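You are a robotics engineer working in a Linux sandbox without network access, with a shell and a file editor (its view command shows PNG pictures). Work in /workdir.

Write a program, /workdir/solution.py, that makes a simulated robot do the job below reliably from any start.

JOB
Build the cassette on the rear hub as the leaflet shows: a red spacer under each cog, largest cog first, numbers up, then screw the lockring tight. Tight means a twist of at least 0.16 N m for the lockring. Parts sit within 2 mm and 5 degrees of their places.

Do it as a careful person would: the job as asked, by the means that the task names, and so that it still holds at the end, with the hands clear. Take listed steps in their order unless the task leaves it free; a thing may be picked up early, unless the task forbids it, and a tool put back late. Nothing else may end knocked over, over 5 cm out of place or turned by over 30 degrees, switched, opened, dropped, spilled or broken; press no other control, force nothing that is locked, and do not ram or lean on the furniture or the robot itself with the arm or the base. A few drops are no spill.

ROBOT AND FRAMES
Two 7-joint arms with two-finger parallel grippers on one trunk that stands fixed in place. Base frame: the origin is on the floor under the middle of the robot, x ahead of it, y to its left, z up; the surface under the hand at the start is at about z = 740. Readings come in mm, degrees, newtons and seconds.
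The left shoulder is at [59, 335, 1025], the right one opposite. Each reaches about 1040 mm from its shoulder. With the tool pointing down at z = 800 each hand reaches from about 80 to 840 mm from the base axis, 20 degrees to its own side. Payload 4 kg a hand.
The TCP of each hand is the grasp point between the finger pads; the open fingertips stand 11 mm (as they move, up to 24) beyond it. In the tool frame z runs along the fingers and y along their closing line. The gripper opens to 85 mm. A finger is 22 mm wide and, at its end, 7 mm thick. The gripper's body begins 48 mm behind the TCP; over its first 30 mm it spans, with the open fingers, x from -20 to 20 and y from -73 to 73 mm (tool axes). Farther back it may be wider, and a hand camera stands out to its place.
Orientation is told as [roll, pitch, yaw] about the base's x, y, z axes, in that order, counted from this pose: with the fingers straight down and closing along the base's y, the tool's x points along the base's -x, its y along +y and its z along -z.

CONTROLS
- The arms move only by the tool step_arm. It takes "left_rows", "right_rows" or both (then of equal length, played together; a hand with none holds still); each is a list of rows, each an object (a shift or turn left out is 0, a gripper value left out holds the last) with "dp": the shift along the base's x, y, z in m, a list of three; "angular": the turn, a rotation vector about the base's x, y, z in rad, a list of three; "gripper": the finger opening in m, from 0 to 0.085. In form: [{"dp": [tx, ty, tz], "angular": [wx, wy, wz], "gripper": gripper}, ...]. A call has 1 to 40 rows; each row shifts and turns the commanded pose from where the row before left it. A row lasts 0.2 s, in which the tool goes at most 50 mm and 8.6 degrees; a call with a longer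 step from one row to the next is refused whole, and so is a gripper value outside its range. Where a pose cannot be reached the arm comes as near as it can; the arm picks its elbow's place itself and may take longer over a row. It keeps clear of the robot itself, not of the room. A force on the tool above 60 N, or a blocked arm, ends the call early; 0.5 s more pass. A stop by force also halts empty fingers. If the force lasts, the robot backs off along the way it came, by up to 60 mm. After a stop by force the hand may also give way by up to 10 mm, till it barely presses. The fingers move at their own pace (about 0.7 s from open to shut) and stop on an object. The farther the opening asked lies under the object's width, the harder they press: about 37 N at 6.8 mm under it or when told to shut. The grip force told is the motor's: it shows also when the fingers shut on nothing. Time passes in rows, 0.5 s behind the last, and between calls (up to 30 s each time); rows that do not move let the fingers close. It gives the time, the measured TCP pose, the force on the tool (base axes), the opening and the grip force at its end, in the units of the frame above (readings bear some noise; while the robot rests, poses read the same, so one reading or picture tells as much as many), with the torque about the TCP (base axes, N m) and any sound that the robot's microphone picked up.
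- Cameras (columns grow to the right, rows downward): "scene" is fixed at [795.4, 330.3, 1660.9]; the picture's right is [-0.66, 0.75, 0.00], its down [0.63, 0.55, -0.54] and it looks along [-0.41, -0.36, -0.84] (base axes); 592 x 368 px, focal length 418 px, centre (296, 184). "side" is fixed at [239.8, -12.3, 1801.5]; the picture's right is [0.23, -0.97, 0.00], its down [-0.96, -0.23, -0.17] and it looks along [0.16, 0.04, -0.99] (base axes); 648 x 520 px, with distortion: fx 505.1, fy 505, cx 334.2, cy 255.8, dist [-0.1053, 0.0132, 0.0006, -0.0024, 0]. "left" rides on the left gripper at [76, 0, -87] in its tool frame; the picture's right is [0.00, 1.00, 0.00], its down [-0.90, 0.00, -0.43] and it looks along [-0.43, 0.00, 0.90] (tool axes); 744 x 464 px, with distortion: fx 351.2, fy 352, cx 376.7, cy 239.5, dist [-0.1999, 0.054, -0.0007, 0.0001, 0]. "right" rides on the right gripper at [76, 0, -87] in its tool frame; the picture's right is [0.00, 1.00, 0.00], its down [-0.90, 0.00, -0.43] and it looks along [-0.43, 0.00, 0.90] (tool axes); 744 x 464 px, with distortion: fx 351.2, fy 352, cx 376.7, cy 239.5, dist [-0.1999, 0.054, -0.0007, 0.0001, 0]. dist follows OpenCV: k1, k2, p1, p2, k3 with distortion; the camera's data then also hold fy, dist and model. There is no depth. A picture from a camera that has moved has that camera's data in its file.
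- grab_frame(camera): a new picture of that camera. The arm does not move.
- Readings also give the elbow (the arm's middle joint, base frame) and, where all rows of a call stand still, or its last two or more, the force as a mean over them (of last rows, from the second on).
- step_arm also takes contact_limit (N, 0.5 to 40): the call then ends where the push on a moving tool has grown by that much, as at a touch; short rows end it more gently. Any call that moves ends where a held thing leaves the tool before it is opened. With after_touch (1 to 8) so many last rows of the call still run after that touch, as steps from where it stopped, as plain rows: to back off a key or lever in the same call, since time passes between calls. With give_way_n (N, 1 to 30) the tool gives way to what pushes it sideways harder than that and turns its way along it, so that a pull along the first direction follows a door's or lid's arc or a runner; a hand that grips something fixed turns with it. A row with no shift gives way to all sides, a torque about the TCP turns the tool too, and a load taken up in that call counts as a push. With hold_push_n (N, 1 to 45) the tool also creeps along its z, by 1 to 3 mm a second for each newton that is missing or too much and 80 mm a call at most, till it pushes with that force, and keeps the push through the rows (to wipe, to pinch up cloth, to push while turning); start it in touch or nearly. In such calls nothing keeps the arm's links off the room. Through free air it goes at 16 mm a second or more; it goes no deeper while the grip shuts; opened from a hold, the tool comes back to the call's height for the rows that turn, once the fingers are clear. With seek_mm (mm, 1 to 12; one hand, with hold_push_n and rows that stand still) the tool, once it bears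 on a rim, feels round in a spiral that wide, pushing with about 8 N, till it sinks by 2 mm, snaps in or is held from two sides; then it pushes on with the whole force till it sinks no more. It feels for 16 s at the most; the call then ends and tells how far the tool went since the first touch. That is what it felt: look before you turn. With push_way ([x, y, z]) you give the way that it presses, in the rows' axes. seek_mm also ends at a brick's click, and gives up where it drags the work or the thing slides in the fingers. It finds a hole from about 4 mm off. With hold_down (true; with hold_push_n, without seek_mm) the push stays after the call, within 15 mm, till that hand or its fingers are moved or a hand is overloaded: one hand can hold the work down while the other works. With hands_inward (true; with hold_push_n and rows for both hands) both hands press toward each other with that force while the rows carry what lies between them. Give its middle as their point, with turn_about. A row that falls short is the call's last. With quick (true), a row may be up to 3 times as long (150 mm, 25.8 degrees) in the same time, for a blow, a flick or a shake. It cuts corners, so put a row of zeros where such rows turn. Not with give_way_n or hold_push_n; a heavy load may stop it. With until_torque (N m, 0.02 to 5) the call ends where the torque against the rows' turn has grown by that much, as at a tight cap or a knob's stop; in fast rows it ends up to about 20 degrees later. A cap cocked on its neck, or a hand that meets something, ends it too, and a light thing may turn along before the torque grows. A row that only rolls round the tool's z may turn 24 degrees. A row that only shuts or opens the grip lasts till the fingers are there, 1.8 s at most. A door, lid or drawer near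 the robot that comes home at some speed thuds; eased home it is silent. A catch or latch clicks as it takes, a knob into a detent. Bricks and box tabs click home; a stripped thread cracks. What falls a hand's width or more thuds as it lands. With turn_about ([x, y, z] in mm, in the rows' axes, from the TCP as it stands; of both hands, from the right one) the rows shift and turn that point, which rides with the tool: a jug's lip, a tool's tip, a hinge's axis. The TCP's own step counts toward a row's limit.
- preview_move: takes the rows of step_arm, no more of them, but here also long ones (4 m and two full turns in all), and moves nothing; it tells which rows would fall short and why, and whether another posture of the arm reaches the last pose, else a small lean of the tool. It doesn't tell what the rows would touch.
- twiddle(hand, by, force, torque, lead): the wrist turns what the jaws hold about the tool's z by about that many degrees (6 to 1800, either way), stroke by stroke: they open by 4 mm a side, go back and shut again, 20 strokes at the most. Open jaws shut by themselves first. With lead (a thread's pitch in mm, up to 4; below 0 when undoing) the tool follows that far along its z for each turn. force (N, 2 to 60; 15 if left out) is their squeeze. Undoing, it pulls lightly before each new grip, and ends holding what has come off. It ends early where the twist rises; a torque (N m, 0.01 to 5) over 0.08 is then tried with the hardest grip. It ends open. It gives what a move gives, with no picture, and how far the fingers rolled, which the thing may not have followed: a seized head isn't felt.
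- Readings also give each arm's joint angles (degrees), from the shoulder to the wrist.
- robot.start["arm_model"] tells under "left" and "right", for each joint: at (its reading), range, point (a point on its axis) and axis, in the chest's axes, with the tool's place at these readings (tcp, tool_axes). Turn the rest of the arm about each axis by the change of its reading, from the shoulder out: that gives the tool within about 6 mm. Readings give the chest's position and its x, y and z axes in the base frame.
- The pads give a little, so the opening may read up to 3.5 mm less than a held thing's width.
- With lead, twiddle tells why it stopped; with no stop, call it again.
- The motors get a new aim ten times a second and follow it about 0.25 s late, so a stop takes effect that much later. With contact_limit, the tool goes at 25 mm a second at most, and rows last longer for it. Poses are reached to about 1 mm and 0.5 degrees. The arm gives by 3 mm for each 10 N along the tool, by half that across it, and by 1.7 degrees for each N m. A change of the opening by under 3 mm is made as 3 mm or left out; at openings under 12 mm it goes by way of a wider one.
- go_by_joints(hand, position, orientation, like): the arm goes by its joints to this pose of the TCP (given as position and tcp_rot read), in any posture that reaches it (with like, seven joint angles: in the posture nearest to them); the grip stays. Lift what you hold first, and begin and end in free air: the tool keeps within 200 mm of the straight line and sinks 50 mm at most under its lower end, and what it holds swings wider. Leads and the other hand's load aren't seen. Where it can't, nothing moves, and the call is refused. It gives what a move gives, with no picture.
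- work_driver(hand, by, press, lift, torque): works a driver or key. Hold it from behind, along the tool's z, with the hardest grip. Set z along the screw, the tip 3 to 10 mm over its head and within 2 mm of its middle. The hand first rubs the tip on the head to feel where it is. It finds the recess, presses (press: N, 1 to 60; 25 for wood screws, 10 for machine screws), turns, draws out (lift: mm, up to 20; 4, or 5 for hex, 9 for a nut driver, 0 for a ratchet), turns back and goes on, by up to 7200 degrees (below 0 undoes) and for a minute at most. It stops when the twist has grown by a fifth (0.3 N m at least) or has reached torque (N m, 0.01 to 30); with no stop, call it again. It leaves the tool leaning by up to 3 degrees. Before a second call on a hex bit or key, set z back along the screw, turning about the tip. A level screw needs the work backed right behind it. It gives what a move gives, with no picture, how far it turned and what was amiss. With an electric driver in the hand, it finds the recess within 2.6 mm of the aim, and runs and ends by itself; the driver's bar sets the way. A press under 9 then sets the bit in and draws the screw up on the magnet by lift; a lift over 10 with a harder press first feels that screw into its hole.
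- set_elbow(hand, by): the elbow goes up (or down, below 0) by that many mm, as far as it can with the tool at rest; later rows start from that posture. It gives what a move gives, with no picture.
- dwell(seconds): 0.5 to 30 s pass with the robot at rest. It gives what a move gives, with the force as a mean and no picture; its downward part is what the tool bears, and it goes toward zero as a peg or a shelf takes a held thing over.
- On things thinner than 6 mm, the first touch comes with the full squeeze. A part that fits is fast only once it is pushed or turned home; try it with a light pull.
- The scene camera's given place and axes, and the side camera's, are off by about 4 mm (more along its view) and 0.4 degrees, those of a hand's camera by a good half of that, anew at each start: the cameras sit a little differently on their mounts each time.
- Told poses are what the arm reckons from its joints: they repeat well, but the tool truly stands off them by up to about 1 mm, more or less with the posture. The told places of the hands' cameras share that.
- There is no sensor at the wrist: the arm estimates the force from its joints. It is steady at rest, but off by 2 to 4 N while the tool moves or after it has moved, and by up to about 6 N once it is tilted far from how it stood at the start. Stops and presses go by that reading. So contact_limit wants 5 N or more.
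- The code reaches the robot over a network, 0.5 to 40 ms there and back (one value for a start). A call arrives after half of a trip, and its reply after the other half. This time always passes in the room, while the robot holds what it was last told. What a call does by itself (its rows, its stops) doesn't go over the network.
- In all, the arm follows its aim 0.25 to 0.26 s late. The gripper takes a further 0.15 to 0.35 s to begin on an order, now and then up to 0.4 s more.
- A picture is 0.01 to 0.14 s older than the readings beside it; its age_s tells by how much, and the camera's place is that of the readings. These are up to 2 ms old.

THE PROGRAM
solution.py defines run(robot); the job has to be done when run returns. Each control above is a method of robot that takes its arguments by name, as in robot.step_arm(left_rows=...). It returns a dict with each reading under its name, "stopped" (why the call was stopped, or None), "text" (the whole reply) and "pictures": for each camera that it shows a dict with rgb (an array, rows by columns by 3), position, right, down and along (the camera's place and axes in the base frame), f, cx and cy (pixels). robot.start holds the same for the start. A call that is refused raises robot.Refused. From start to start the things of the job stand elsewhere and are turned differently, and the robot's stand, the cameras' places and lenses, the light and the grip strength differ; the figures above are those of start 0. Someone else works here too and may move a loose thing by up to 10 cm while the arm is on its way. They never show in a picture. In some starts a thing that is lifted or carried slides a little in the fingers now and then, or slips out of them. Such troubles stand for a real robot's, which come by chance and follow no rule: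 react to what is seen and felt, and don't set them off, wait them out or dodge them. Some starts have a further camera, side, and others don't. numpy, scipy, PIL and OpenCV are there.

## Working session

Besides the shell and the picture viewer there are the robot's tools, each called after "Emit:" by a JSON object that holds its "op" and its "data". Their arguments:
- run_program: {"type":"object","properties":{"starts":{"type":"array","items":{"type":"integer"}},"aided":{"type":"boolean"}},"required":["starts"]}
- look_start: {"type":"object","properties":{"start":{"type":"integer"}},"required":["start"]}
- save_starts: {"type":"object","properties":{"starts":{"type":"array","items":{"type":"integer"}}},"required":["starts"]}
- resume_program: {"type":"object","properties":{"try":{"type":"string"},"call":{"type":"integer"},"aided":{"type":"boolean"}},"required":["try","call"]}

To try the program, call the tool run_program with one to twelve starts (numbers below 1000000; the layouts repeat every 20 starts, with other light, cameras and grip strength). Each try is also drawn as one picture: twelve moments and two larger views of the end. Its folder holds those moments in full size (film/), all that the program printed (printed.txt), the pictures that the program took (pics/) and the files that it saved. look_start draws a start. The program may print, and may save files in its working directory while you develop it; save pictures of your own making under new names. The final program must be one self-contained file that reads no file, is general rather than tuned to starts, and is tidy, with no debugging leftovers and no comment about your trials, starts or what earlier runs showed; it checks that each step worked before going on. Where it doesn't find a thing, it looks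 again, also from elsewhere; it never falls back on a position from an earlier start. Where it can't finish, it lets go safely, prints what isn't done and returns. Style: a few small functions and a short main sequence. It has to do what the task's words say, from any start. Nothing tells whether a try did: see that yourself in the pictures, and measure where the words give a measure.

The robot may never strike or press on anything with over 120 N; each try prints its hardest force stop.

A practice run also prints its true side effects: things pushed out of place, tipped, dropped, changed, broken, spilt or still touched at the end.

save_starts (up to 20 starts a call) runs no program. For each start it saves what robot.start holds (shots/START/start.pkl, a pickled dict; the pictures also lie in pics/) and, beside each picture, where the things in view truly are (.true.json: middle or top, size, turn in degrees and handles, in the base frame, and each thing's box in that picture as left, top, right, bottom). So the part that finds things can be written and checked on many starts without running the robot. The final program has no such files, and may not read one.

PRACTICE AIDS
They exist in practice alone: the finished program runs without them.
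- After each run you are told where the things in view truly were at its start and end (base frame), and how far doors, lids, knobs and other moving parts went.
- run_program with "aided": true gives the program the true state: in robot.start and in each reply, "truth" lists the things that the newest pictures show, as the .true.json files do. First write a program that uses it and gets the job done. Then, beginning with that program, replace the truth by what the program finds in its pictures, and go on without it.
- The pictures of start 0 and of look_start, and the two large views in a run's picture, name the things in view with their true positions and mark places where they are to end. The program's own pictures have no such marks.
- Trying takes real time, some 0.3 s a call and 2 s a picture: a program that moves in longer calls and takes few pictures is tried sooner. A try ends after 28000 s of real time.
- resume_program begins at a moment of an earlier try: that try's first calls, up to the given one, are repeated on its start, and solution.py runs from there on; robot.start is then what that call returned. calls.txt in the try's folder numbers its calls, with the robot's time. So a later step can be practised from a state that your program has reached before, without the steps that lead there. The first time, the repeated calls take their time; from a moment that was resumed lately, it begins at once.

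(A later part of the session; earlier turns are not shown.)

Emit:
{"op": "run_program", "data": {"starts": [40], "aided": true}}

```text
start 40: the program ran to its end; ended at 410 s after 259 calls; force stops 0; side effects: none; picture: runs/027_start40/film.png
truly, at the start (base frame, mm): cassette spacer middle [374.0, 207.0, 755.0], turned -90.0 degrees; twenty-one-tooth cog middle [570.0, 186.0, 761.0], turned -90.0 degrees; cassette spacer middle [374.0, 138.0, 755.0], turned -90.0 degrees; nineteen-tooth cog middle [635.0, 90.0, 761.0], turned -90.0 degrees; cassette spacer middle [374.0, 69.0, 755.0], turned -90.0 degrees; seventeen-tooth cog middle [635.0, -88.0, 761.0], turned -90.0 degrees; cassette spacer middle [374.0, 0.0, 755.0], turned -90.0 degrees; sixteen-tooth cog middle [568.0, -190.0, 761.0], turned -90.0 degrees; cassette spacer middle [374.0, -69.0, 755.0], turned -90.0 degrees; fifteen-tooth cog middle [458.0, 198.0, 761.0], turned -90.0 degrees; cassette spacer middle [374.0, -138.0, 755.0], turned -90.0 degrees; fourteen-tooth cog middle [462.0, 103.0, 761.0], turned -90.0 degrees; cassette spacer middle [374.0, -207.0, 755.0], turned -90.0 degrees; thirteen-tooth cog middle [462.0, -103.0, 761.0], turned -90.0 degrees; cassette spacer middle [442.0, 0.0, 755.0], turned -90.0 degrees; twelve-tooth cog middle [458.0, -198.0, 761.0], turned -90.0 degrees
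truly, at the end (base frame, mm): cassette spacer middle [374.0, 207.0, 755.0], turned -90.0 degrees; twenty-one-tooth cog middle [525.0, 1.0, 856.0], turned -90.0 degrees; cassette spacer middle [374.0, 138.0, 755.0], turned -90.0 degrees; nineteen-tooth cog middle [525.0, 0.0, 860.0], turned -91.0 degrees; cassette spacer middle [525.0, 0.0, 862.0], turned -91.0 degrees; seventeen-tooth cog middle [525.0, 0.0, 865.0], turned -90.0 degrees; cassette spacer middle [525.0, 0.0, 858.0], turned -92.0 degrees; sixteen-tooth cog middle [568.0, -190.0, 761.0], turned -90.0 degrees; cassette spacer middle [374.0, -69.0, 755.0], turned -90.0 degrees; fifteen-tooth cog middle [458.0, 198.0, 761.0], turned -90.0 degrees; cassette spacer middle [374.0, -138.0, 755.0], turned -90.0 degrees; fourteen-tooth cog middle [462.0, 103.0, 761.0], turned -90.0 degrees; cassette spacer middle [374.0, -207.0, 755.0], turned -90.0 degrees; thirteen-tooth cog middle [462.0, -103.0, 761.0], turned -90.0 degrees; cassette spacer middle [525.0, 0.0, 853.0], turned -89.0 degrees; twelve-tooth cog middle [458.0, -198.0, 761.0], turned -90.0 degrees
  298 17T cog: the right hand fell short of its goal
  316 17T cog: it is not where it was seen
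  349 17T cog: the grasp missed
  366 17T cog: it is not where it was seen
  389 17T cog: it is not where it was seen
  410 17T cog: it is not where it was seen
  410 Not done: the 17T cog could not be put on
sim 410 s, real 401 s, 57 pictures
```

```bash
cd /workdir; grep -v "number\|search" runs/027_start40/log.txt | cut -c1-200 | sed -n '/calib/p;/aim/p;/seated/p;/sought/p' | head -24;  grep -v "number\|search" runs/027_start40/log.txt | cut -c1-200 | sed -n '/plan 17T/,$p' | head -22; grep -n "" runs/027_start40/calls.txt | sed -n '/ 29[0-9]\./p' | cut -c1-300
```

```text
   17 p6 calibration [524.25, 1.88, 890.45, -0.75, -2.46, -1.13, -0.08, 0.09, -0.14] [-0.04, 0.82, -0.46, -0.25, 0.19, -0.1, -0.21, -0.24, 0.26, -0.16, 0.37, 0.05]
   23 p6 calibration [524.28, 1.88, 894.92, -0.77, -0.58, -4.92, -0.09, 0.09, -0.14] [-0.07, -0.05, 0.82, -0.46, -0.53, 0.17, 0.08, -0.13, -0.13, 0.29, -0.29, 0.29, 0.21]
   43 p12 calibration [524.75, 0.61, 889.22, -0.7, -1.44, -0.69, 0.04, 0.09, 0.0] [0.1, -0.36, -0.06, 0.01, 0.46, 0.16, -0.35, -0.52, 0.27, 0.26, -0.32, 0.41]
   49 p12 calibration [524.78, 0.63, 894.42, -0.69, 0.72, -5.02, 0.02, 0.09, -0.0] [-0.08, 0.19, -0.44, -0.09, -0.32, 0.44, 0.46, -0.39, -0.44, 0.19, 0.18, -0.23, 0.54]
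  114 p17 aim [-0.6, 0.6, -1.8]/[-0.3, -0.2, 0.3]
  123 p18 seated [-0.2, -0.1, 1.3]/[-0.7, -1.2, -0.0] 0.61
  152 p21 aim [-0.4, 0.5, -2.1]/[-0.3, -0.2, 0.4]
  162 p22 seated [0.2, -0.2, 1.1]/[0.0, 0.2, -0.2] 0.89
  183 p25 aim [-0.6, 0.4, -2.4]/[-0.0, -0.2, 0.0]
  190 p26 seated [0.1, -0.4, 4.9]/[4.4, 0.4, 0.0] 0.58
  213 p29 aim [-0.3, -0.4, -3.5]/[0.5, -0.0, 0.4]
  221 p30 seated [-0.4, 0.3, 2.0]/[0.5, -0.0, -1.0] 0.79
  242 p33 aim [-0.1, 0.3, -2.2]/[-0.0, 0.1, -0.2]
  249 p34 seated [-0.2, -0.3, 1.5]/[1.0, -1.4, 0.0] 0.61
  274 p37 aim [-0.7, 0.6, -2.9]/[0.4, -0.1, -0.0]
  294 p37 sought 21.61 [0.3, -0.0, -25.5]/[0.4, -0.6, -0.9]
  252 p34 plan 17T cog right [636.3, -88.6, 764.3]/[-1.9, -0.8, -11.3] cost 3.48 room 10.96
  256 p36 examine 17T cog [634.0, -85.7, 763.6]/[-0.1, 0.5, 0.2] 1.0 [np.float32(1.0), np.float32(0.99816304)] TRUE seventeen [635.0, -88.0, 761.0] -90.0 0
  256 p36 plan 17T cog right [634.1, -85.7, 769.3]/[-0.2, 0.5, -10.4] cost 3.37 room 10.66
  263 p36 picked [634.2, -85.6, 769.9]/[-0.3, 0.3, -10.5] 72.9 [0.9, -1.0, 1.2]
  271 p37 load [1.3, 0.7, -1.2]/[1.1, -1.1, 0.2] 0.8
  271 p37 cap [524.2, 2.0, 891.2]/[0.0, 0.0, -0.1] 0.96
  274 p37 aim [-0.7, 0.6, -2.9]/[0.4, -0.1, -0.0]
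  276 p37 depth 0.63 [2.4, 0.0, 1.4]
  294 p37 sought 21.61 [0.3, -0.0, -25.5]/[0.4, -0.6, -0.9]
  295 p37 down 21.71 [0.1, 0.0, -25.6]/[0.6, -0.6, -0.2]
  298 p37 ## 17T cog: the right hand fell short of its goal
  310 p39 plan 17T cog right [568.0, -186.6, 770.0]/[-3.9, 0.2, -140.9] cost 4.94 room 1.79
  316 p41 examine 17T cog [566.6, -187.3, 766.6]/[4.5, 3.7, 4.6] 0.54 [np.float32(0.603096), np.float32(0.47227478)] TRUE sixteen-t [568.0, -190.0, 761.0] -90.0 0
  316 p41 ## 17T cog: it is not where it was seen
  330 p43 plan 17T cog right [521.7, 2.2, 876.1]/[0.7, 0.8, -84.8] cost 12.17 room -1.9
  334 p45 examine 17T cog [523.8, 2.6, 869.6]/[-3.9, 2.6, -0.9] 0.62 [np.float32(0.638512), np.float32(0.61356497)] TRUE seventeen [525.0, 0.0, 865.0] -91.0 0
  338 p45 plan 17T cog left [524.1, 3.0, 875.4]/[-3.3, 3.2, 9.6] cost 13.31 room -2.28
  347 p45 picked [523.9, 8.0, 879.5]/[-2.8, 3.4, 10.0] 64.7 [-3.9, 8.3, 6.7]
  349 p45 ## 17T cog: the grasp missed
  360 p47 plan 17T cog right [568.0, -186.8, 769.5]/[-3.4, -1.8, -161.8] cost 4.99 room 1.9
  366 p49 examine 17T cog [566.4, -187.8, 761.4]/[-0.6, -4.8, 5.8] 0.55 [np.float32(0.58881205), np.float32(0.512471)] TRUE sixteen-t [568.0, -190.0, 761.0] -90.0 0
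  366 p49 ## 17T cog: it is not where it was seen
188:188 294.0 s step_arm
189:189 295.0 s step_arm
190:190 296.9 s step_arm
191:191 298.3 s step_arm
192:192 299.2 s step_arm
```

```bash
cd /workdir && cat build.sh dev.py ed.py && wc -l src/*.py && cat src/a_head.py src/b_shapes.py src/c_vision.py
```

```text
#!/bin/bash
# usage: build.sh [dev tail]
cd /workdir; cat src/[a-z]_*.py $1 > solution.py; python -c "import ast;ast.parse(open('solution.py').read())"; wc -l solution.py


# ======== dev
import time, pickle, builtins
LOG = open('log.txt', 'w'); TRUTH = []; CLOCK = [0]; NPIC = [0]; T0 = time.time()
def describe(x):
    if isinstance(x, np.ndarray) and x.shape == (4, 4):
        return '%s/%s' % (np.round(x[:3, 3], 1).tolist(), np.round(Rotation.from_matrix(x[:3, :3]).as_euler('xyz', degrees=True), 1).tolist())
    if isinstance(x, (np.ndarray, float, np.floating)):
        return np.round(np.array(x, float), 2).tolist()
    return x
def note(*a):
    extra = []
    if a[0] in ('examine',) and TRUTH:
        t = min(TRUTH, key=lambda t: np.linalg.norm(np.array(t['centre']) - a[2][:3, 3])); extra = ['TRUE', t['name'][:9], t['centre'], t['yaw'], t['tilt']]
    builtins.print('%5.0f p%d' % (CLOCK[0], NPIC[0]), *[describe(x) for x in a], *extra, file=LOG, flush=True)
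def print(*a):
    note('##', *a)
    if not str(a[0]).startswith('on the hub'): builtins.print('%5.0f' % CLOCK[0], *[str(x)[:150] for x in a], flush=True)
class Spy:
    def __init__(s, r): s.r = r; s.start = r.start; s.Refused = r.Refused
    def __getattr__(s, n):
        def f(**k):
            o = getattr(s.r, n)(**k)
            if n == 'grab_frame': NPIC[0] += 1
            if 'clock' in o: CLOCK[0] = o['clock']
            if o.get('truth'):
                t = o['truth']; TRUTH[:] = t.get('things', t) if isinstance(t, dict) else t
            if n == 'preview_move' and 'fall short' in o['text']: note('preview', o['text'][:200].replace('\n', ' '))
            return o
        return f
_run = run
def run(robot):
    _run(Spy(robot)); builtins.print('sim %.0f s, real %.0f s, %d pictures' % (CLOCK[0], time.time() - T0, NPIC[0]))
def sub(f,*pairs):
    f=__import__('glob').glob('/workdir/src/'+f+'_*.py')[0] if len(f)==1 else f
    s=open(f).read()
    for a,b in zip(pairs[::2],pairs[1::2]):
        assert s.count(a)==1,(f,s.count(a),a); s=s.replace(a,b)
    open(f,'w').write(s)
def between(f,a,b,new):
    f=__import__('glob').glob('/workdir/src/'+f+'_*.py')[0]
    s=open(f).read(); i=s.index(a); j=s.index(b,i) if b else len(s)
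    open(f,'w').write(s[:i]+new+s[j:])
   55 src/a_head.py
   55 src/b_shapes.py
  138 src/c_vision.py
  132 src/d_hand.py
  193 src/e_find.py
   86 src/f_grasp.py
  184 src/g_steps.py
  843 total
"""Build a bicycle cassette on the rear hub: eight spacers, eight cogs and the lockring.

Lengths are in mm, angles in degrees, and poses are 4 x 4 matrices in the base frame.
A part's frame lies in the middle of its upper face; a cog's number is on its -x side.
"""
from collections import namedtuple
from itertools import product

import cv2
import numpy as np
from scipy.optimize import least_squares
from scipy.spatial.transform import Rotation

TABLE_Z = 744.0           # top of the kit's mat, roughly; measured once the hub is found
TOOTH_COUNTS = (21, 19, 17, 16, 15, 14, 13, 12)
# Heights on the hub, from the end of its axle.
CAP_TOP, SPLINE_TOP, SPLINE_SEAT, STAND_FOOT = -3.75, -5.7, -42.0, -150.0
WEDGE_OFFSET = 20.0
UP = np.array([0.0, 0.0, 1.0])


class Trouble(Exception):
    """A step did not work."""


# ---------------------------------------------------------------- poses

def frame(position=(0, 0, 0), axes=np.eye(3)):
    pose = np.eye(4)
    pose[:3, :3], pose[:3, 3] = axes, position
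    return pose


def shift(x=0.0, y=0.0, z=0.0):
    return frame((x, y, z))


def turn(order, *angles):
    return frame(axes=Rotation.from_euler(order, np.squeeze(angles), degrees=True).as_matrix())


def apply(pose, points):
    """Points of a frame (or of a stack of frames) in the parent frame."""
    return points @ np.swapaxes(pose[..., :3, :3], -1, -2) + pose[..., None, :3, 3]


def tilt_of(pose):
    return np.degrees(np.arccos(np.minimum(np.abs(pose[..., 2, 2]), 1)))


def spokes(count):
    angles = np.arange(count) * 2 * np.pi / count
    return np.column_stack([np.cos(angles), np.sin(angles), np.zeros(count)])


# ---------------------------------------------------------------- the parts

def circle(radius, side, wall=0.0, z=0.0, count=48):
    """Edge rows (point, normal away from the material, depth of the wall below it)."""
    out = spokes(count)
    return np.column_stack([out * radius + UP * z, out * side, np.full(count, wall)])


def cog_edges(teeth, pitch_radius):
    """Edge rows of a cog for a half-inch chain with a bore of nine splines."""
    half = np.array([[2.2, -3.25, -.57, .82], [3.55, -1.65, -.9, .44], [4.5, .5, -.93, .37]])
    gullet = np.vstack([half, half * [-1, 1, -1, 1], [0, -3.9, 0, 1]])
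    rows = np.zeros((len(gullet), 7))
    rows[:, [0, 1, 3, 4]] = gullet * [1, -1, 1, -1] - [0, pitch_radius, 0, 0]

    def around(rows, count, phase=0.0):
        turns = [turn('z', (k + phase) * 360 / count)[:3, :3] for k in range(count)]
        return np.vstack([np.column_stack([rows[:, :3] @ t.T, rows[:, 3:6] @ t.T, rows[:, 6]])
                          for t in turns])

    tip = np.array([[0, -pitch_radius - 2.5, 0, 0, -1, 0, 0]])
    return np.vstack([around(rows, teeth), around(tip, teeth, .5), circle(16.85, -1)])


class Part:
    """A ring-shaped part: its looks, its size, and where it was last seen."""

    def __init__(self, name, look, edges, radius, band, thickness, teeth=0):
        self.name, self.look, self.edges = name, look, edges
        self.radius, self.band, self.thickness, self.teeth = radius, band, thickness, teeth
        self.pose, self.number_seen = None, False
        self.failed, self.ruled_out = [], []      # grasps that missed, places of look-alikes


def cog(teeth):
    pitch_radius = 6.35 / np.sin(np.pi / teeth)
    return Part(f'{teeth}T cog', 'bright', cog_edges(teeth, pitch_radius), pitch_radius + 2,
                (17.1, pitch_radius - 4.1), 1.8, teeth)


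def spacer(number):
    edges = np.vstack([circle(20.5, 1, 2.6), circle(17.4, -1, 2.6)])
    return Part(f'spacer {number}', 'red', edges, 20.5, (17.4, 20.5), 2.62)


def lockring():
    edges = np.vstack([circle(20, 1, 4), circle(11.5, -1, 10, count=24)])
    return Part('lockring', 'dark', edges, 20, (11.5, 20), 10)


def axle_cap():
    edges = np.vstack([circle(8.3, 1, 1.65), circle(4.7, -1, -3.4)])
    return Part('hub', 'bright', edges, 8.5, (5, 8.5), 3)


# ---------------------------------------------------------------- seeing

class Picture:
    """A camera picture, with maps that are high on metal, red, dark, green and blue things."""

    def __init__(self, shot, mount_error=np.eye(4)):
        axes = np.column_stack([shot['right'], shot['down'], shot['along']])
        self.told = frame(shot['position'], axes)
        self.pose = self.told @ mount_error
        self.focal = np.array([shot['f'], shot.get('fy', shot['f'])])
        self.centre = np.array([shot['cx'], shot['cy']])
        self.dist = shot.get('dist', np.zeros(5))
        rgb = cv2.GaussianBlur(shot['rgb'].astype(np.float32), (0, 0), .6)
        r, g, b = np.log(rgb + .4 * np.median(rgb)).transpose(2, 0, 1)
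        self.maps = {'bright': (r + 2 * b) / 3, 'red': r - g, 'dark': .25 * (r + b) - 1.5 * g,
                     'green': g - np.maximum(r, b), 'blue': b - (r + g) / 2}

    def pixels(self, points):
        local = (points - self.pose[:3, 3]) @ self.pose[:3, :3]
        x, y = np.moveaxis(local[..., :2] / np.maximum(local[..., 2:], 1), -1, 0)
        k1, k2, p1, p2, k3 = self.dist
        r2 = np.minimum(x * x + y * y, 2.5)
        radial = 1 + r2 * (k1 + r2 * (k2 + r2 * k3))
        bent = [x * radial + 2 * p1 * x * y + p2 * (r2 + 2 * x * x),
                y * radial + 2 * p2 * x * y + p1 * (r2 + 2 * y * y)]
        return np.stack(bent, -1) * self.focal + self.centre

    def read(self, look, pixels):
        """A map's values at some pixels; outside the picture it goes on as at the border."""
        table = pixels.reshape(-1, pixels.shape[-2], 2).astype(np.float32)
        values = [cv2.remap(self.maps[look], table[i:i + 30000], None, cv2.INTER_LINEAR,
                            borderMode=cv2.BORDER_REPLICATE) for i in range(0, len(table), 30000)]
        return np.vstack(values).reshape(pixels.shape[:-1])

    def plan_view(self, look, middle, half, cell):
        """The map as seen from straight above on a level square, and that square's points."""
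        steps = np.arange(-half, half + cell / 2, cell)
        grid = np.stack(np.meshgrid(steps, steps, 0, indexing='ij'), -1)[:, :, 0] + middle
        pixels = self.pixels(grid)
        inside = ((pixels > 0) & (pixels < self.maps[look].shape[::-1])).all(-1)
        return np.where(inside, self.read(look, pixels), np.median(self.maps[look])), grid


def ring_spots(picture, part, middle, half, count):
    """The places near a point that look most like a ring of the part's colour and size."""
    cell = part.band[0] / 11
    view, grid = picture.plan_view(part.look, middle, half + 1.3 * part.radius, cell)
    band = cv2.dilate(view, np.ones((3, 3)))
    radii = np.array([np.mean(part.band), .5 * part.band[0], 1.3 * part.radius]) / cell
    score = 0
    for way in spokes(16)[:, :2]:
        on, inside, outside = (np.roll(layer, -np.round(way * radius).astype(int), (0, 1))
                               for layer, radius in zip((band, view, view), radii))
        score = score + np.tanh(3 * (on - inside)) + np.tanh(3 * (on - outside))
    score = cv2.GaussianBlur(score, (0, 0), 1)
    peaks = (score == cv2.dilate(score, np.ones((9, 9))))
    peaks &= np.abs(grid - middle).max(-1) <= half
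    return grid[peaks][np.argsort(-score[peaks])[:count]]


def edge_steps(picture, part, poses, reach):
    """For each pose and edge point: how sharply the map falls across it, at 13 offsets."""
    points = apply(poses, part.edges[:, :3])
    normals = apply(poses, part.edges[:, 3:6]) - poses[:, None, :3, 3]
    axis = poses[:, None, :3, 2]
    sight = points - picture.pose[:3, 3]
    wall_shows = (sight * normals).sum(-1) * (sight * axis).sum(-1) > 0
    points = points - axis * (wall_shows * part.edges[:, 6])[..., None]
    here = picture.pixels(points)
    per_mm = picture.pixels(points + normals) - here
    pixel = np.linalg.norm(sight, axis=-1).mean() / picture.focal[0]
    offsets = np.linspace(-4 / 3, 4 / 3, 17) * max(reach, 2.5 * pixel)
    values = picture.read(part.look, here[:, :, None] + per_mm[:, :, None] * offsets[:, None])
    across = np.cross(np.cross(axis, normals), sight)
    across /= np.linalg.norm(across, axis=-1, keepdims=True)
    return values[..., :-4] - values[..., 4:], offsets[2:-2], points, normals, across


def fit(pictures, part, guesses, slack=(8, 8, 8, 25, 25), reach=4.0):
    """Draw each guessed pose onto the part's edges; gives the best pose and its match (0 to 1).

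    slack tells how far the guesses may be off: along x, y, z and about x, y.
    """
    poses = start = np.array(guesses).reshape(-1, 4, 4)
    poses, swell = poses.copy(), np.zeros((len(poses), 1))
    stiffness = np.diag(np.r_[slack[:3], np.radians([*slack[3:], 30]), 1] ** -2.0)
    for stage in (1, 1, .8, .6, .5, .4, .3, .25, .2, .2, .2):
        turned = Rotation.from_matrix(poses[:, :3, :3] @ start[:, :3, :3].transpose(0, 2, 1))
        drift = np.hstack([(poses - start)[:, :3, 3], turned.as_rotvec(), swell])
        matrix, pull = stiffness, -drift @ stiffness
        for picture in pictures:
            steps, offsets, points, normals, across = edge_steps(picture, part, poses, reach * stage)
            sharp = np.maximum(steps, 1e-4) ** 3 * np.exp(-(offsets / offsets[-1]) ** 2)
            found = sharp @ offsets / sharp.sum(-1) - swell
            weight = np.clip(steps.max(-1) / .25, 0, 1) ** 2 / (1 + (2.5 * found / offsets[-1]) ** 2)
            weight *= 8 / offsets[-1] ** 2
            slope = (across * normals).sum(-1, keepdims=True)
            rows = np.dstack([across, np.cross(points - poses[:, None, :3, 3], across), slope])
            matrix = matrix + np.einsum('sni,sn,snj->sij', rows, weight, rows, optimize=True)
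            pull = pull + np.einsum('sni,sn->si', rows, weight * found * slope[..., 0])
        step = np.linalg.solve(matrix, pull[..., None])[..., 0]
        poses[:, :3, :3] = Rotation.from_rotvec(step[:, 3:6]).as_matrix() @ poses[:, :3, :3]
        poses[:, :3, 3] += step[:, :3]
        swell = swell + step[:, 6:]
    match = np.mean([edge_match(picture, part, poses) for picture in pictures], 0)
    return poses[match.argmax()], match.max()


def edge_match(picture, part, poses):
    steps = edge_steps(picture, part, poses, 1.2)[0]
    own = steps[..., 5:8].max(-1) - .5 * np.maximum(steps[..., [0, -1]].max(-1), 0)
    return np.clip(own / .12, 0, 1).mean(-1)


def teeth_agree(picture, part, pose):
    """Whether a count of the teeth round the rim fits the part."""
    rim = picture.read('bright', picture.pixels(apply(pose, spokes(160) * (part.radius - 2.5))))
    return not part.teeth or 10 + np.argmax(abs(np.fft.rfft(rim))[10:24]) == part.teeth


def read_number(picture, part, pose):
    """A cog's pose turned by whole teeth to where its number is, or None if none shows."""
    height = min(6.8, .8 * (part.band[1] - part.band[0]) - .45)
    text = np.zeros((40, 140), np.uint8)
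    for left, letter in zip((30, 56, 87), f'{part.teeth}T'):
        cv2.putText(text, letter, (left, 34), cv2.FONT_HERSHEY_SIMPLEX, 1.35, 255, 4)
    cell = height / 32
    blur = np.linalg.norm(pose[:3, 3] - picture.pose[:3, 3]) / picture.focal[0] / cell
    text = -cv2.GaussianBlur(text.astype(np.float32), (0, 0), max(blur, 2))[8:34, 14:126]
    down, right = np.mgrid[-17:17, -62:62] * cell
    patch = np.stack([.1 - np.mean(part.band) - down, -right, 0 * down], -1)
    poses = [pose @ turn('z', k * 360 / part.teeth) for k in range(part.teeth)]
    scores = [cv2.matchTemplate(picture.read('bright', picture.pixels(apply(p, patch))), text,
                                cv2.TM_CCOEFF_NORMED).max() for p in poses]
    note('number', part.name, np.sort(scores)[-2:], np.argmax(scores))
    return poses[np.argmax(scores)] if max(scores) > .76 else None
```

```bash
cd /workdir && cat src/d_hand.py src/e_find.py
```

```text
# ---------------------------------------------------------------- the hands

TOOL_DOWN = turn('y', 180)
WIDE_OPEN = 85.0
ARM_REACH, WRIST_TO_TCP = 715.0, 310.0


def finger_reach(opening):
    """How far the fingertips stand beyond the TCP; they swing forward as they shut."""
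    return .89 * np.sqrt(57.15 ** 2 - (min(opening, WIDE_OPEN) / 2 - 4.9) ** 2) - 27.3


def backed_to(pose, height):
    """A tool pose drawn back along its fingers till it is at least that high."""
    return pose @ shift(z=min(0, (height - pose[2, 3]) / pose[2, 2]))


class Hand:
    """One arm with its gripper and camera."""

    def __init__(self, robot, side):
        self.robot, self.side, self.reply = robot, side, robot.start
        self.sign = 1 if side == 'left' else -1
        self.shoulder = np.add(robot.start['chest position'],
                               robot.start['arm_model'][side]['point'][1])
        self.mount_error = np.eye(4)
        self.hub = None          # the end of the axle, as this arm reckons it
        self.load = None         # pose of the held part in the tool frame

    def reading(self, name):
        return self.reply[f'{self.side}_{name}']

    @property
    def pose(self):
        return shift(*self.reading('position')) @ turn('xyz', self.reading('tcp_rot')) @ TOOL_DOWN

    def look(self):
        shot = self.robot.grab_frame(camera=self.side)['pictures'][self.side]
        return Picture(shot, self.mount_error)

    def stretch(self, pose):
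        return np.linalg.norm(pose[:3, 3] - WRIST_TO_TCP * pose[:3, 2] - self.shoulder)

    def bearing(self, point):
        return np.degrees(np.arctan2(*(point[:2] - self.shoulder[:2])[::-1]))

    def lean_and_roll(self, pose):
        """The tool's lean as a rotation vector, and its roll (0 to 360) from the wrist's stop."""
        axis = np.cross(UP, -pose[:3, 2])
        lean = axis / max(np.linalg.norm(axis), 1e-9) * np.arccos(np.clip(-pose[2, 2], -1, 1))
        level = Rotation.from_rotvec(-lean).as_matrix() @ (pose @ TOOL_DOWN)[:3, :3]
        yaw = np.degrees(np.arctan2(level[1, 0], level[0, 0]))
        return lean, (yaw - self.bearing(pose[:3, 3])) % 360

    def upright(self, point, roll):
        """The pose with the fingers straight down at a point."""
        return shift(*point) @ turn('z', roll + self.bearing(point)) @ TOOL_DOWN

    def rows(self, goals, step, turn_step=7.5):
        """Rows from the present pose through the goals, round the way that the wrist can go."""
        rows, start = [], self.pose
        lean, roll = self.lean_and_roll(start)
        roll += 360 * round((180 - self.sign * self.reading('joint angles')[6] - roll) / 360)
        for goal in goals:
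            new_lean, new_roll = self.lean_and_roll(goal)
            if abs((new_roll - roll + 180) % 360 - 180) < 20:
                new_roll += 360 * round((roll - new_roll) / 360)
            yaws = roll + self.bearing(start[:3, 3]), new_roll + self.bearing(goal[:3, 3])
            way = goal[:3, 3] - start[:3, 3]
            angle = abs(yaws[1] - yaws[0]) + np.degrees(np.linalg.norm(new_lean - lean))
            count = int(max(np.linalg.norm(way) / step, angle / turn_step)) + 1
            turns = (Rotation.from_rotvec(np.linspace(lean, new_lean, count + 1))
                     * Rotation.from_rotvec(np.outer(np.radians(np.linspace(*yaws, count + 1)), UP)))
            rows += [{'dp': (way / count / 1000).tolist(), 'angular': w.tolist()}
                     for w in (turns[1:] * turns[:-1].inv()).as_rotvec()]
            start, lean, roll = goal, new_lean, new_roll
        return rows

    def play(self, rows, **options):
        """Play rows; tells whether a touch ended them early."""
        for first in range(0, len(rows), 40):
            self.reply = self.robot.step_arm(**{f'{self.side}_rows': rows[first:first + 40]},
                                             **options)
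            stopped = self.reply['stopped']
            if stopped and 'left the tool' in stopped:
                self.load = None
                raise Trouble('it slipped out of the fingers')
            if stopped and not options:
                raise Trouble(stopped)
            if stopped:
                return True
        return False

    def can_reach(self, goals):
        rows = self.rows(goals, 150, 30)[:40]
        return 'fall short' not in self.robot.preview_move(**{f'{self.side}_rows': rows})['text']

    def move(self, goal, opening=None, step=None):
        rows = self.rows([goal], step or (45 if self.load is None else 25))
        if opening is not None:
            rows[0]['gripper'] = min(opening, WIDE_OPEN) / 1000
        self.play(rows + [{}])
        if np.linalg.norm((self.pose - goal)[:3, 3]) > 10:
            raise Trouble(f'the {self.side} hand fell short of its goal')

    def feel(self, goal, step=4.0, force=8.0):
        """Move slowly toward a pose; tells whether something was touched on the way."""
        return self.play(self.rows([goal], step, 4), contact_limit=force)

    def grip(self, opening):
        self.play([{'gripper': float(np.clip(opening, 0, WIDE_OPEN)) / 1000}, {}, {}])

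    def rise(self):
        """Draw back along the fingers to above everything on the bench."""
        if self.pose[2, 3] < self.hub[2, 3] + 40:
            self.move(backed_to(self.pose, self.hub[2, 3] + 45))

    def travel(self, goal, opening=None):
        """Go to a pose over the top of things, unless it is close by."""
        ahead = np.linalg.inv(self.pose) @ goal
        if np.hypot(*ahead[:2, 3]) > 15 or np.trace(ahead[:3, :3]) < 2.96:
            self.rise()
            if goal[2, 3] < self.hub[2, 3] + 40:
                self.move(backed_to(goal, self.hub[2, 3] + 45), opening)
        self.move(goal, opening)

    def park(self):
        place = self.hub[:3, 3] + [-130, 340 * self.sign, 170]
        if np.linalg.norm(self.pose[:3, 3] - place) > 30:
            self.travel(self.upright(place, np.clip(self.lean_and_roll(self.pose)[1], 40, 320)))


# ---------------------------------------------------------------- finding the hub and the parts

class Bench:
    """What is known of the work: the hands, the parts in building order, the kit's posts."""

    def __init__(self, robot):
        self.robot = robot
        self.hands = [Hand(robot, 'left'), Hand(robot, 'right')]
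        self.loose = [part for k, teeth in enumerate(TOOTH_COUNTS)
                      for part in (spacer(k + 1), cog(teeth))] + [lockring()]
        self.built = []
        self.posts = {}

    @property
    def hub(self):
        return self.hands[0].hub

    def use(self, hand):
        """Clear the other hand out of this one's way."""
        self.hands[hand is self.hands[0]].park()
        return hand

    def seat(self, part):
        """The height, from the axle's end, of the next part's lower face once it is on."""
        if part.look == 'dark':
            return SPLINE_TOP
        return SPLINE_SEAT + sum(done.thickness for done in self.built)


def stand_place(pictures):
    """Roughly where the hub's blue stand is: the bluest spot with green mat all round it."""
    score = 0
    for picture in pictures:
        (green, grid), (blue, _) = (picture.plan_view(look, np.array([550, 0, TABLE_Z]), 500, 4)
                                    for look in ('green', 'blue'))
        score = score + (cv2.blur((blue > .15) * 1.0, (19, 19))
                         * cv2.blur((green > .08) * 1.0, (55, 55)) ** 2)
    return grid[np.unravel_index(np.argmax(score), score.shape)]


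def see_cap(picture, hub, half=0):
    """The hub's pose as the bright cap on its axle shows it, or None."""
    cap, guess = axle_cap(), hub @ shift(z=CAP_TOP)
    spots = ring_spots(picture, cap, guess[:3, 3], half, 4) if half else [guess[:3, 3]]
    pose, match = fit([picture], cap, [frame(spot, hub[:3, :3]) for spot in spots],
                      (4, 4, .01, .01, .01), 2.5)
    note('cap', pose, match)
    return frame(pose[:3, 3] - UP * CAP_TOP, hub[:3, :3]) if match > .6 else None


def calibrate(hand):
    """Find the hub and the camera's place on its mount: view the axle all round, then touch it."""
    sights = []
    for roll, aside, height in ((40, 0, 110), (40, -60, 50), (40, 0, 40), (180, 0, 40),
                                (180, 30, 130), (320, 0, 40)):
        roll = 180 + (roll - 180) * hand.sign
        hand.move(hand.upright(hand.hub[:3, 3] + UP * height, roll) @ shift(aside), WIDE_OPEN)
        picture = hand.look()
        hub = see_cap(picture, hand.hub, 12 if sights else 45)
        if hub is not None:
            sights.append((picture, picture.pixels(hub[:3, 3] + UP * CAP_TOP)))
            hand.hub = hub
        elif not sights:
            break
    if len(sights) < 5:
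        raise Trouble('the hub was not found')

    def misfit(values, touched):
        hand.mount_error = shift(*values[3:6]) @ turn('xyz', values[6:])
        errors = [values[3:6] / 2.5, values[6:] / .25, [(values[2] - z) / .1 for z in touched]]
        for picture, pixel in sights:
            picture.pose = picture.told @ hand.mount_error
            errors.append((picture.pixels(values[:3] + UP * CAP_TOP) - pixel) / .5)
        return np.concatenate(errors)

    def solve(*touched):
        found = least_squares(misfit, np.r_[hand.hub[:3, 3], np.zeros(6)], args=(touched,)).x
        note('calibration', found, misfit(found, touched)[6:])
        hand.hub[:3, 3] = found[:3]
        misfit(found, touched)

    solve()
    above = hand.upright(hand.hub[:3, 3] + UP * (finger_reach(0) + 12), roll)
    hand.grip(0)
    hand.move(above)
    if not hand.feel(above @ shift(z=20), 1, 5):
        raise Trouble('the axle was not felt')
    solve(hand.pose[2, 3] - finger_reach(0))
    hand.rise()


def find_hub(bench):
    """Find the hub for both hands; if it is not where it seemed to be, look again from above."""
    pictures = [Picture(shot) for shot in bench.robot.start['pictures'].values()]
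    for retry in bench.hands + [None]:
        for hand in bench.hands:
            hand.hub, hand.mount_error = shift(*stand_place(pictures) - UP * STAND_FOOT), np.eye(4)
        try:
            calibrate(bench.use(bench.hands[1]))
            bench.hands[0].hub = bench.hands[1].hub.copy()
            return calibrate(bench.use(bench.hands[0]))
        except Trouble:
            if retry is None:
                raise
            bench.use(retry).travel(retry.upright(np.array([400, 100 * retry.sign, 1130]),
                                                  180 - 145 * retry.sign))
            pictures = [retry.look()]


def lying_ways(part):
    """Turns that a part may have when it lies flat or leans on something."""
    leans = [turn('zyz', -way, tilt, way) for tilt, count in ((0, 1), (18, 6), (36, 10))
             for way in np.arange(count) * 360 / count]
    if part.teeth:
        others = [turn('z', k * 120 / part.teeth) for k in range(3)]
    else:
        others = [np.eye(4)] + [shift(z=-10) @ turn('y', 180)] * (part.look == 'dark')
    return np.array([lean @ other for lean in leans for other in others])


def plausible(bench, part, pose):
    """Whether a part can rest there: on the bench or the hub, and not where another part is."""
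    x, y, z = pose[:3, 3] - bench.hub[:3, 3]
    on_hub = np.hypot(x, y) < 50 and bench.seat(part) - 1 < z < 25
    on_bench = STAND_FOOT - 12 < z < STAND_FOOT + 45 and np.hypot(x, y) > 30
    taken = [other.pose[:3, 3] for other in bench.loose if other is not part
             and other.look == part.look == 'red' and other.pose is not None] + part.ruled_out
    return (on_hub or on_bench) and all(np.linalg.norm(pose[:3, 3] - p) > 14 for p in taken)


def search(bench, picture, part):
    """The part's pose in a picture of the whole kit, or None."""
    middle = bench.hub[:3, 3]
    spots = list(ring_spots(picture, part, middle + UP * (STAND_FOOT + 12), 330, 14))
    for height in (0, bench.seat(part) + part.thickness):
        spots += list(ring_spots(picture, part, middle + UP * height, 35, 1))
    found = [fit([picture], part, shift(*spot) @ lying_ways(part), reach=5) for spot in spots]
    found = [(match - np.linalg.norm(pose[:2, 3] - middle[:2]) / 1000, pose, match)
             for pose, match in found
             if match > .62 and plausible(bench, part, pose) and teeth_agree(picture, part, pose)]
    note('search', part.name, *[x for f in sorted(found, key=lambda f: -f[0])[:2] for x in f[1:]])
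    return max(found, key=lambda entry: entry[0])[1] if found else None


def overviews(bench):
    """Pictures of the kit, first from afar, then of each corner and from other sides."""
    for x, y, distance, roll in ((-10, 90, 430, 35), (110, 130, 300, 35), (-130, 150, 300, 35),
                                 (0, 60, 280, 270), (20, 250, 380, 100), (60, 40, 300, 130)):
        for hand in bench.hands:
            target = bench.hub[:3, 3] + [x, y * hand.sign, STAND_FOOT]
            pose = hand.upright(target, 180 + (roll - 180) * hand.sign)
            pose = pose @ shift(.36 * distance - 76, 0, 87 - .93 * distance)
            while hand.stretch(pose) > ARM_REACH:
                pose[:2, 3] += .02 * (hand.shoulder[:2] - pose[:2, 3])
            pose = hand.upright(pose[:3, 3], np.clip(hand.lean_and_roll(pose)[1], 30, 330))
            bench.use(hand).travel(pose, WIDE_OPEN)
            yield hand.look()


def survey(bench, wanted):
    """Look over the kit till the wanted parts are found; notes the other loose parts too."""
    earlier = {part: part.pose for part in bench.loose if part.pose is not None}
    for part in bench.loose:
        part.pose = None
    for count, picture in enumerate(overviews(bench)):
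        for part in bench.loose:
            if part.pose is None and part in earlier:
                pose, match = fit([picture], part, earlier[part])
                part.pose = pose if match > .62 and plausible(bench, part, pose) else None
        for part in bench.loose:
            if part.pose is None:
                part.pose = search(bench, picture, part)
            if part.teeth and part.pose is not None and not part.number_seen:
                numbered = read_number(picture, part, part.pose)
                part.pose, part.number_seen = ((part.pose, False) if numbered is None
                                               else (numbered, True))
        if count and all(part.pose is not None for part in wanted):
            return
    raise Trouble('not found: ' + ', '.join(part.name for part in wanted if part.pose is None))


def take_stock(bench):
    """Find every part. Raised ones stand on posts, and the cogs lie keyed as the hub is."""
    survey(bench, bench.loose)
    for part in bench.loose:
        if part.pose[2, 3] - part.thickness > bench.hub[2, 3] + STAND_FOOT + 5:
            bench.posts[part] = part.pose
    key = np.median([part.pose[:2, 0] for part in bench.loose if part.number_seen], axis=0)
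    for hand in bench.hands:
        hand.hub = shift(*hand.hub[:3, 3]) @ turn('z', np.degrees(np.arctan2(key[1], key[0])))
    note('stock', bench.hub, *[p.pose for p in bench.loose])
```

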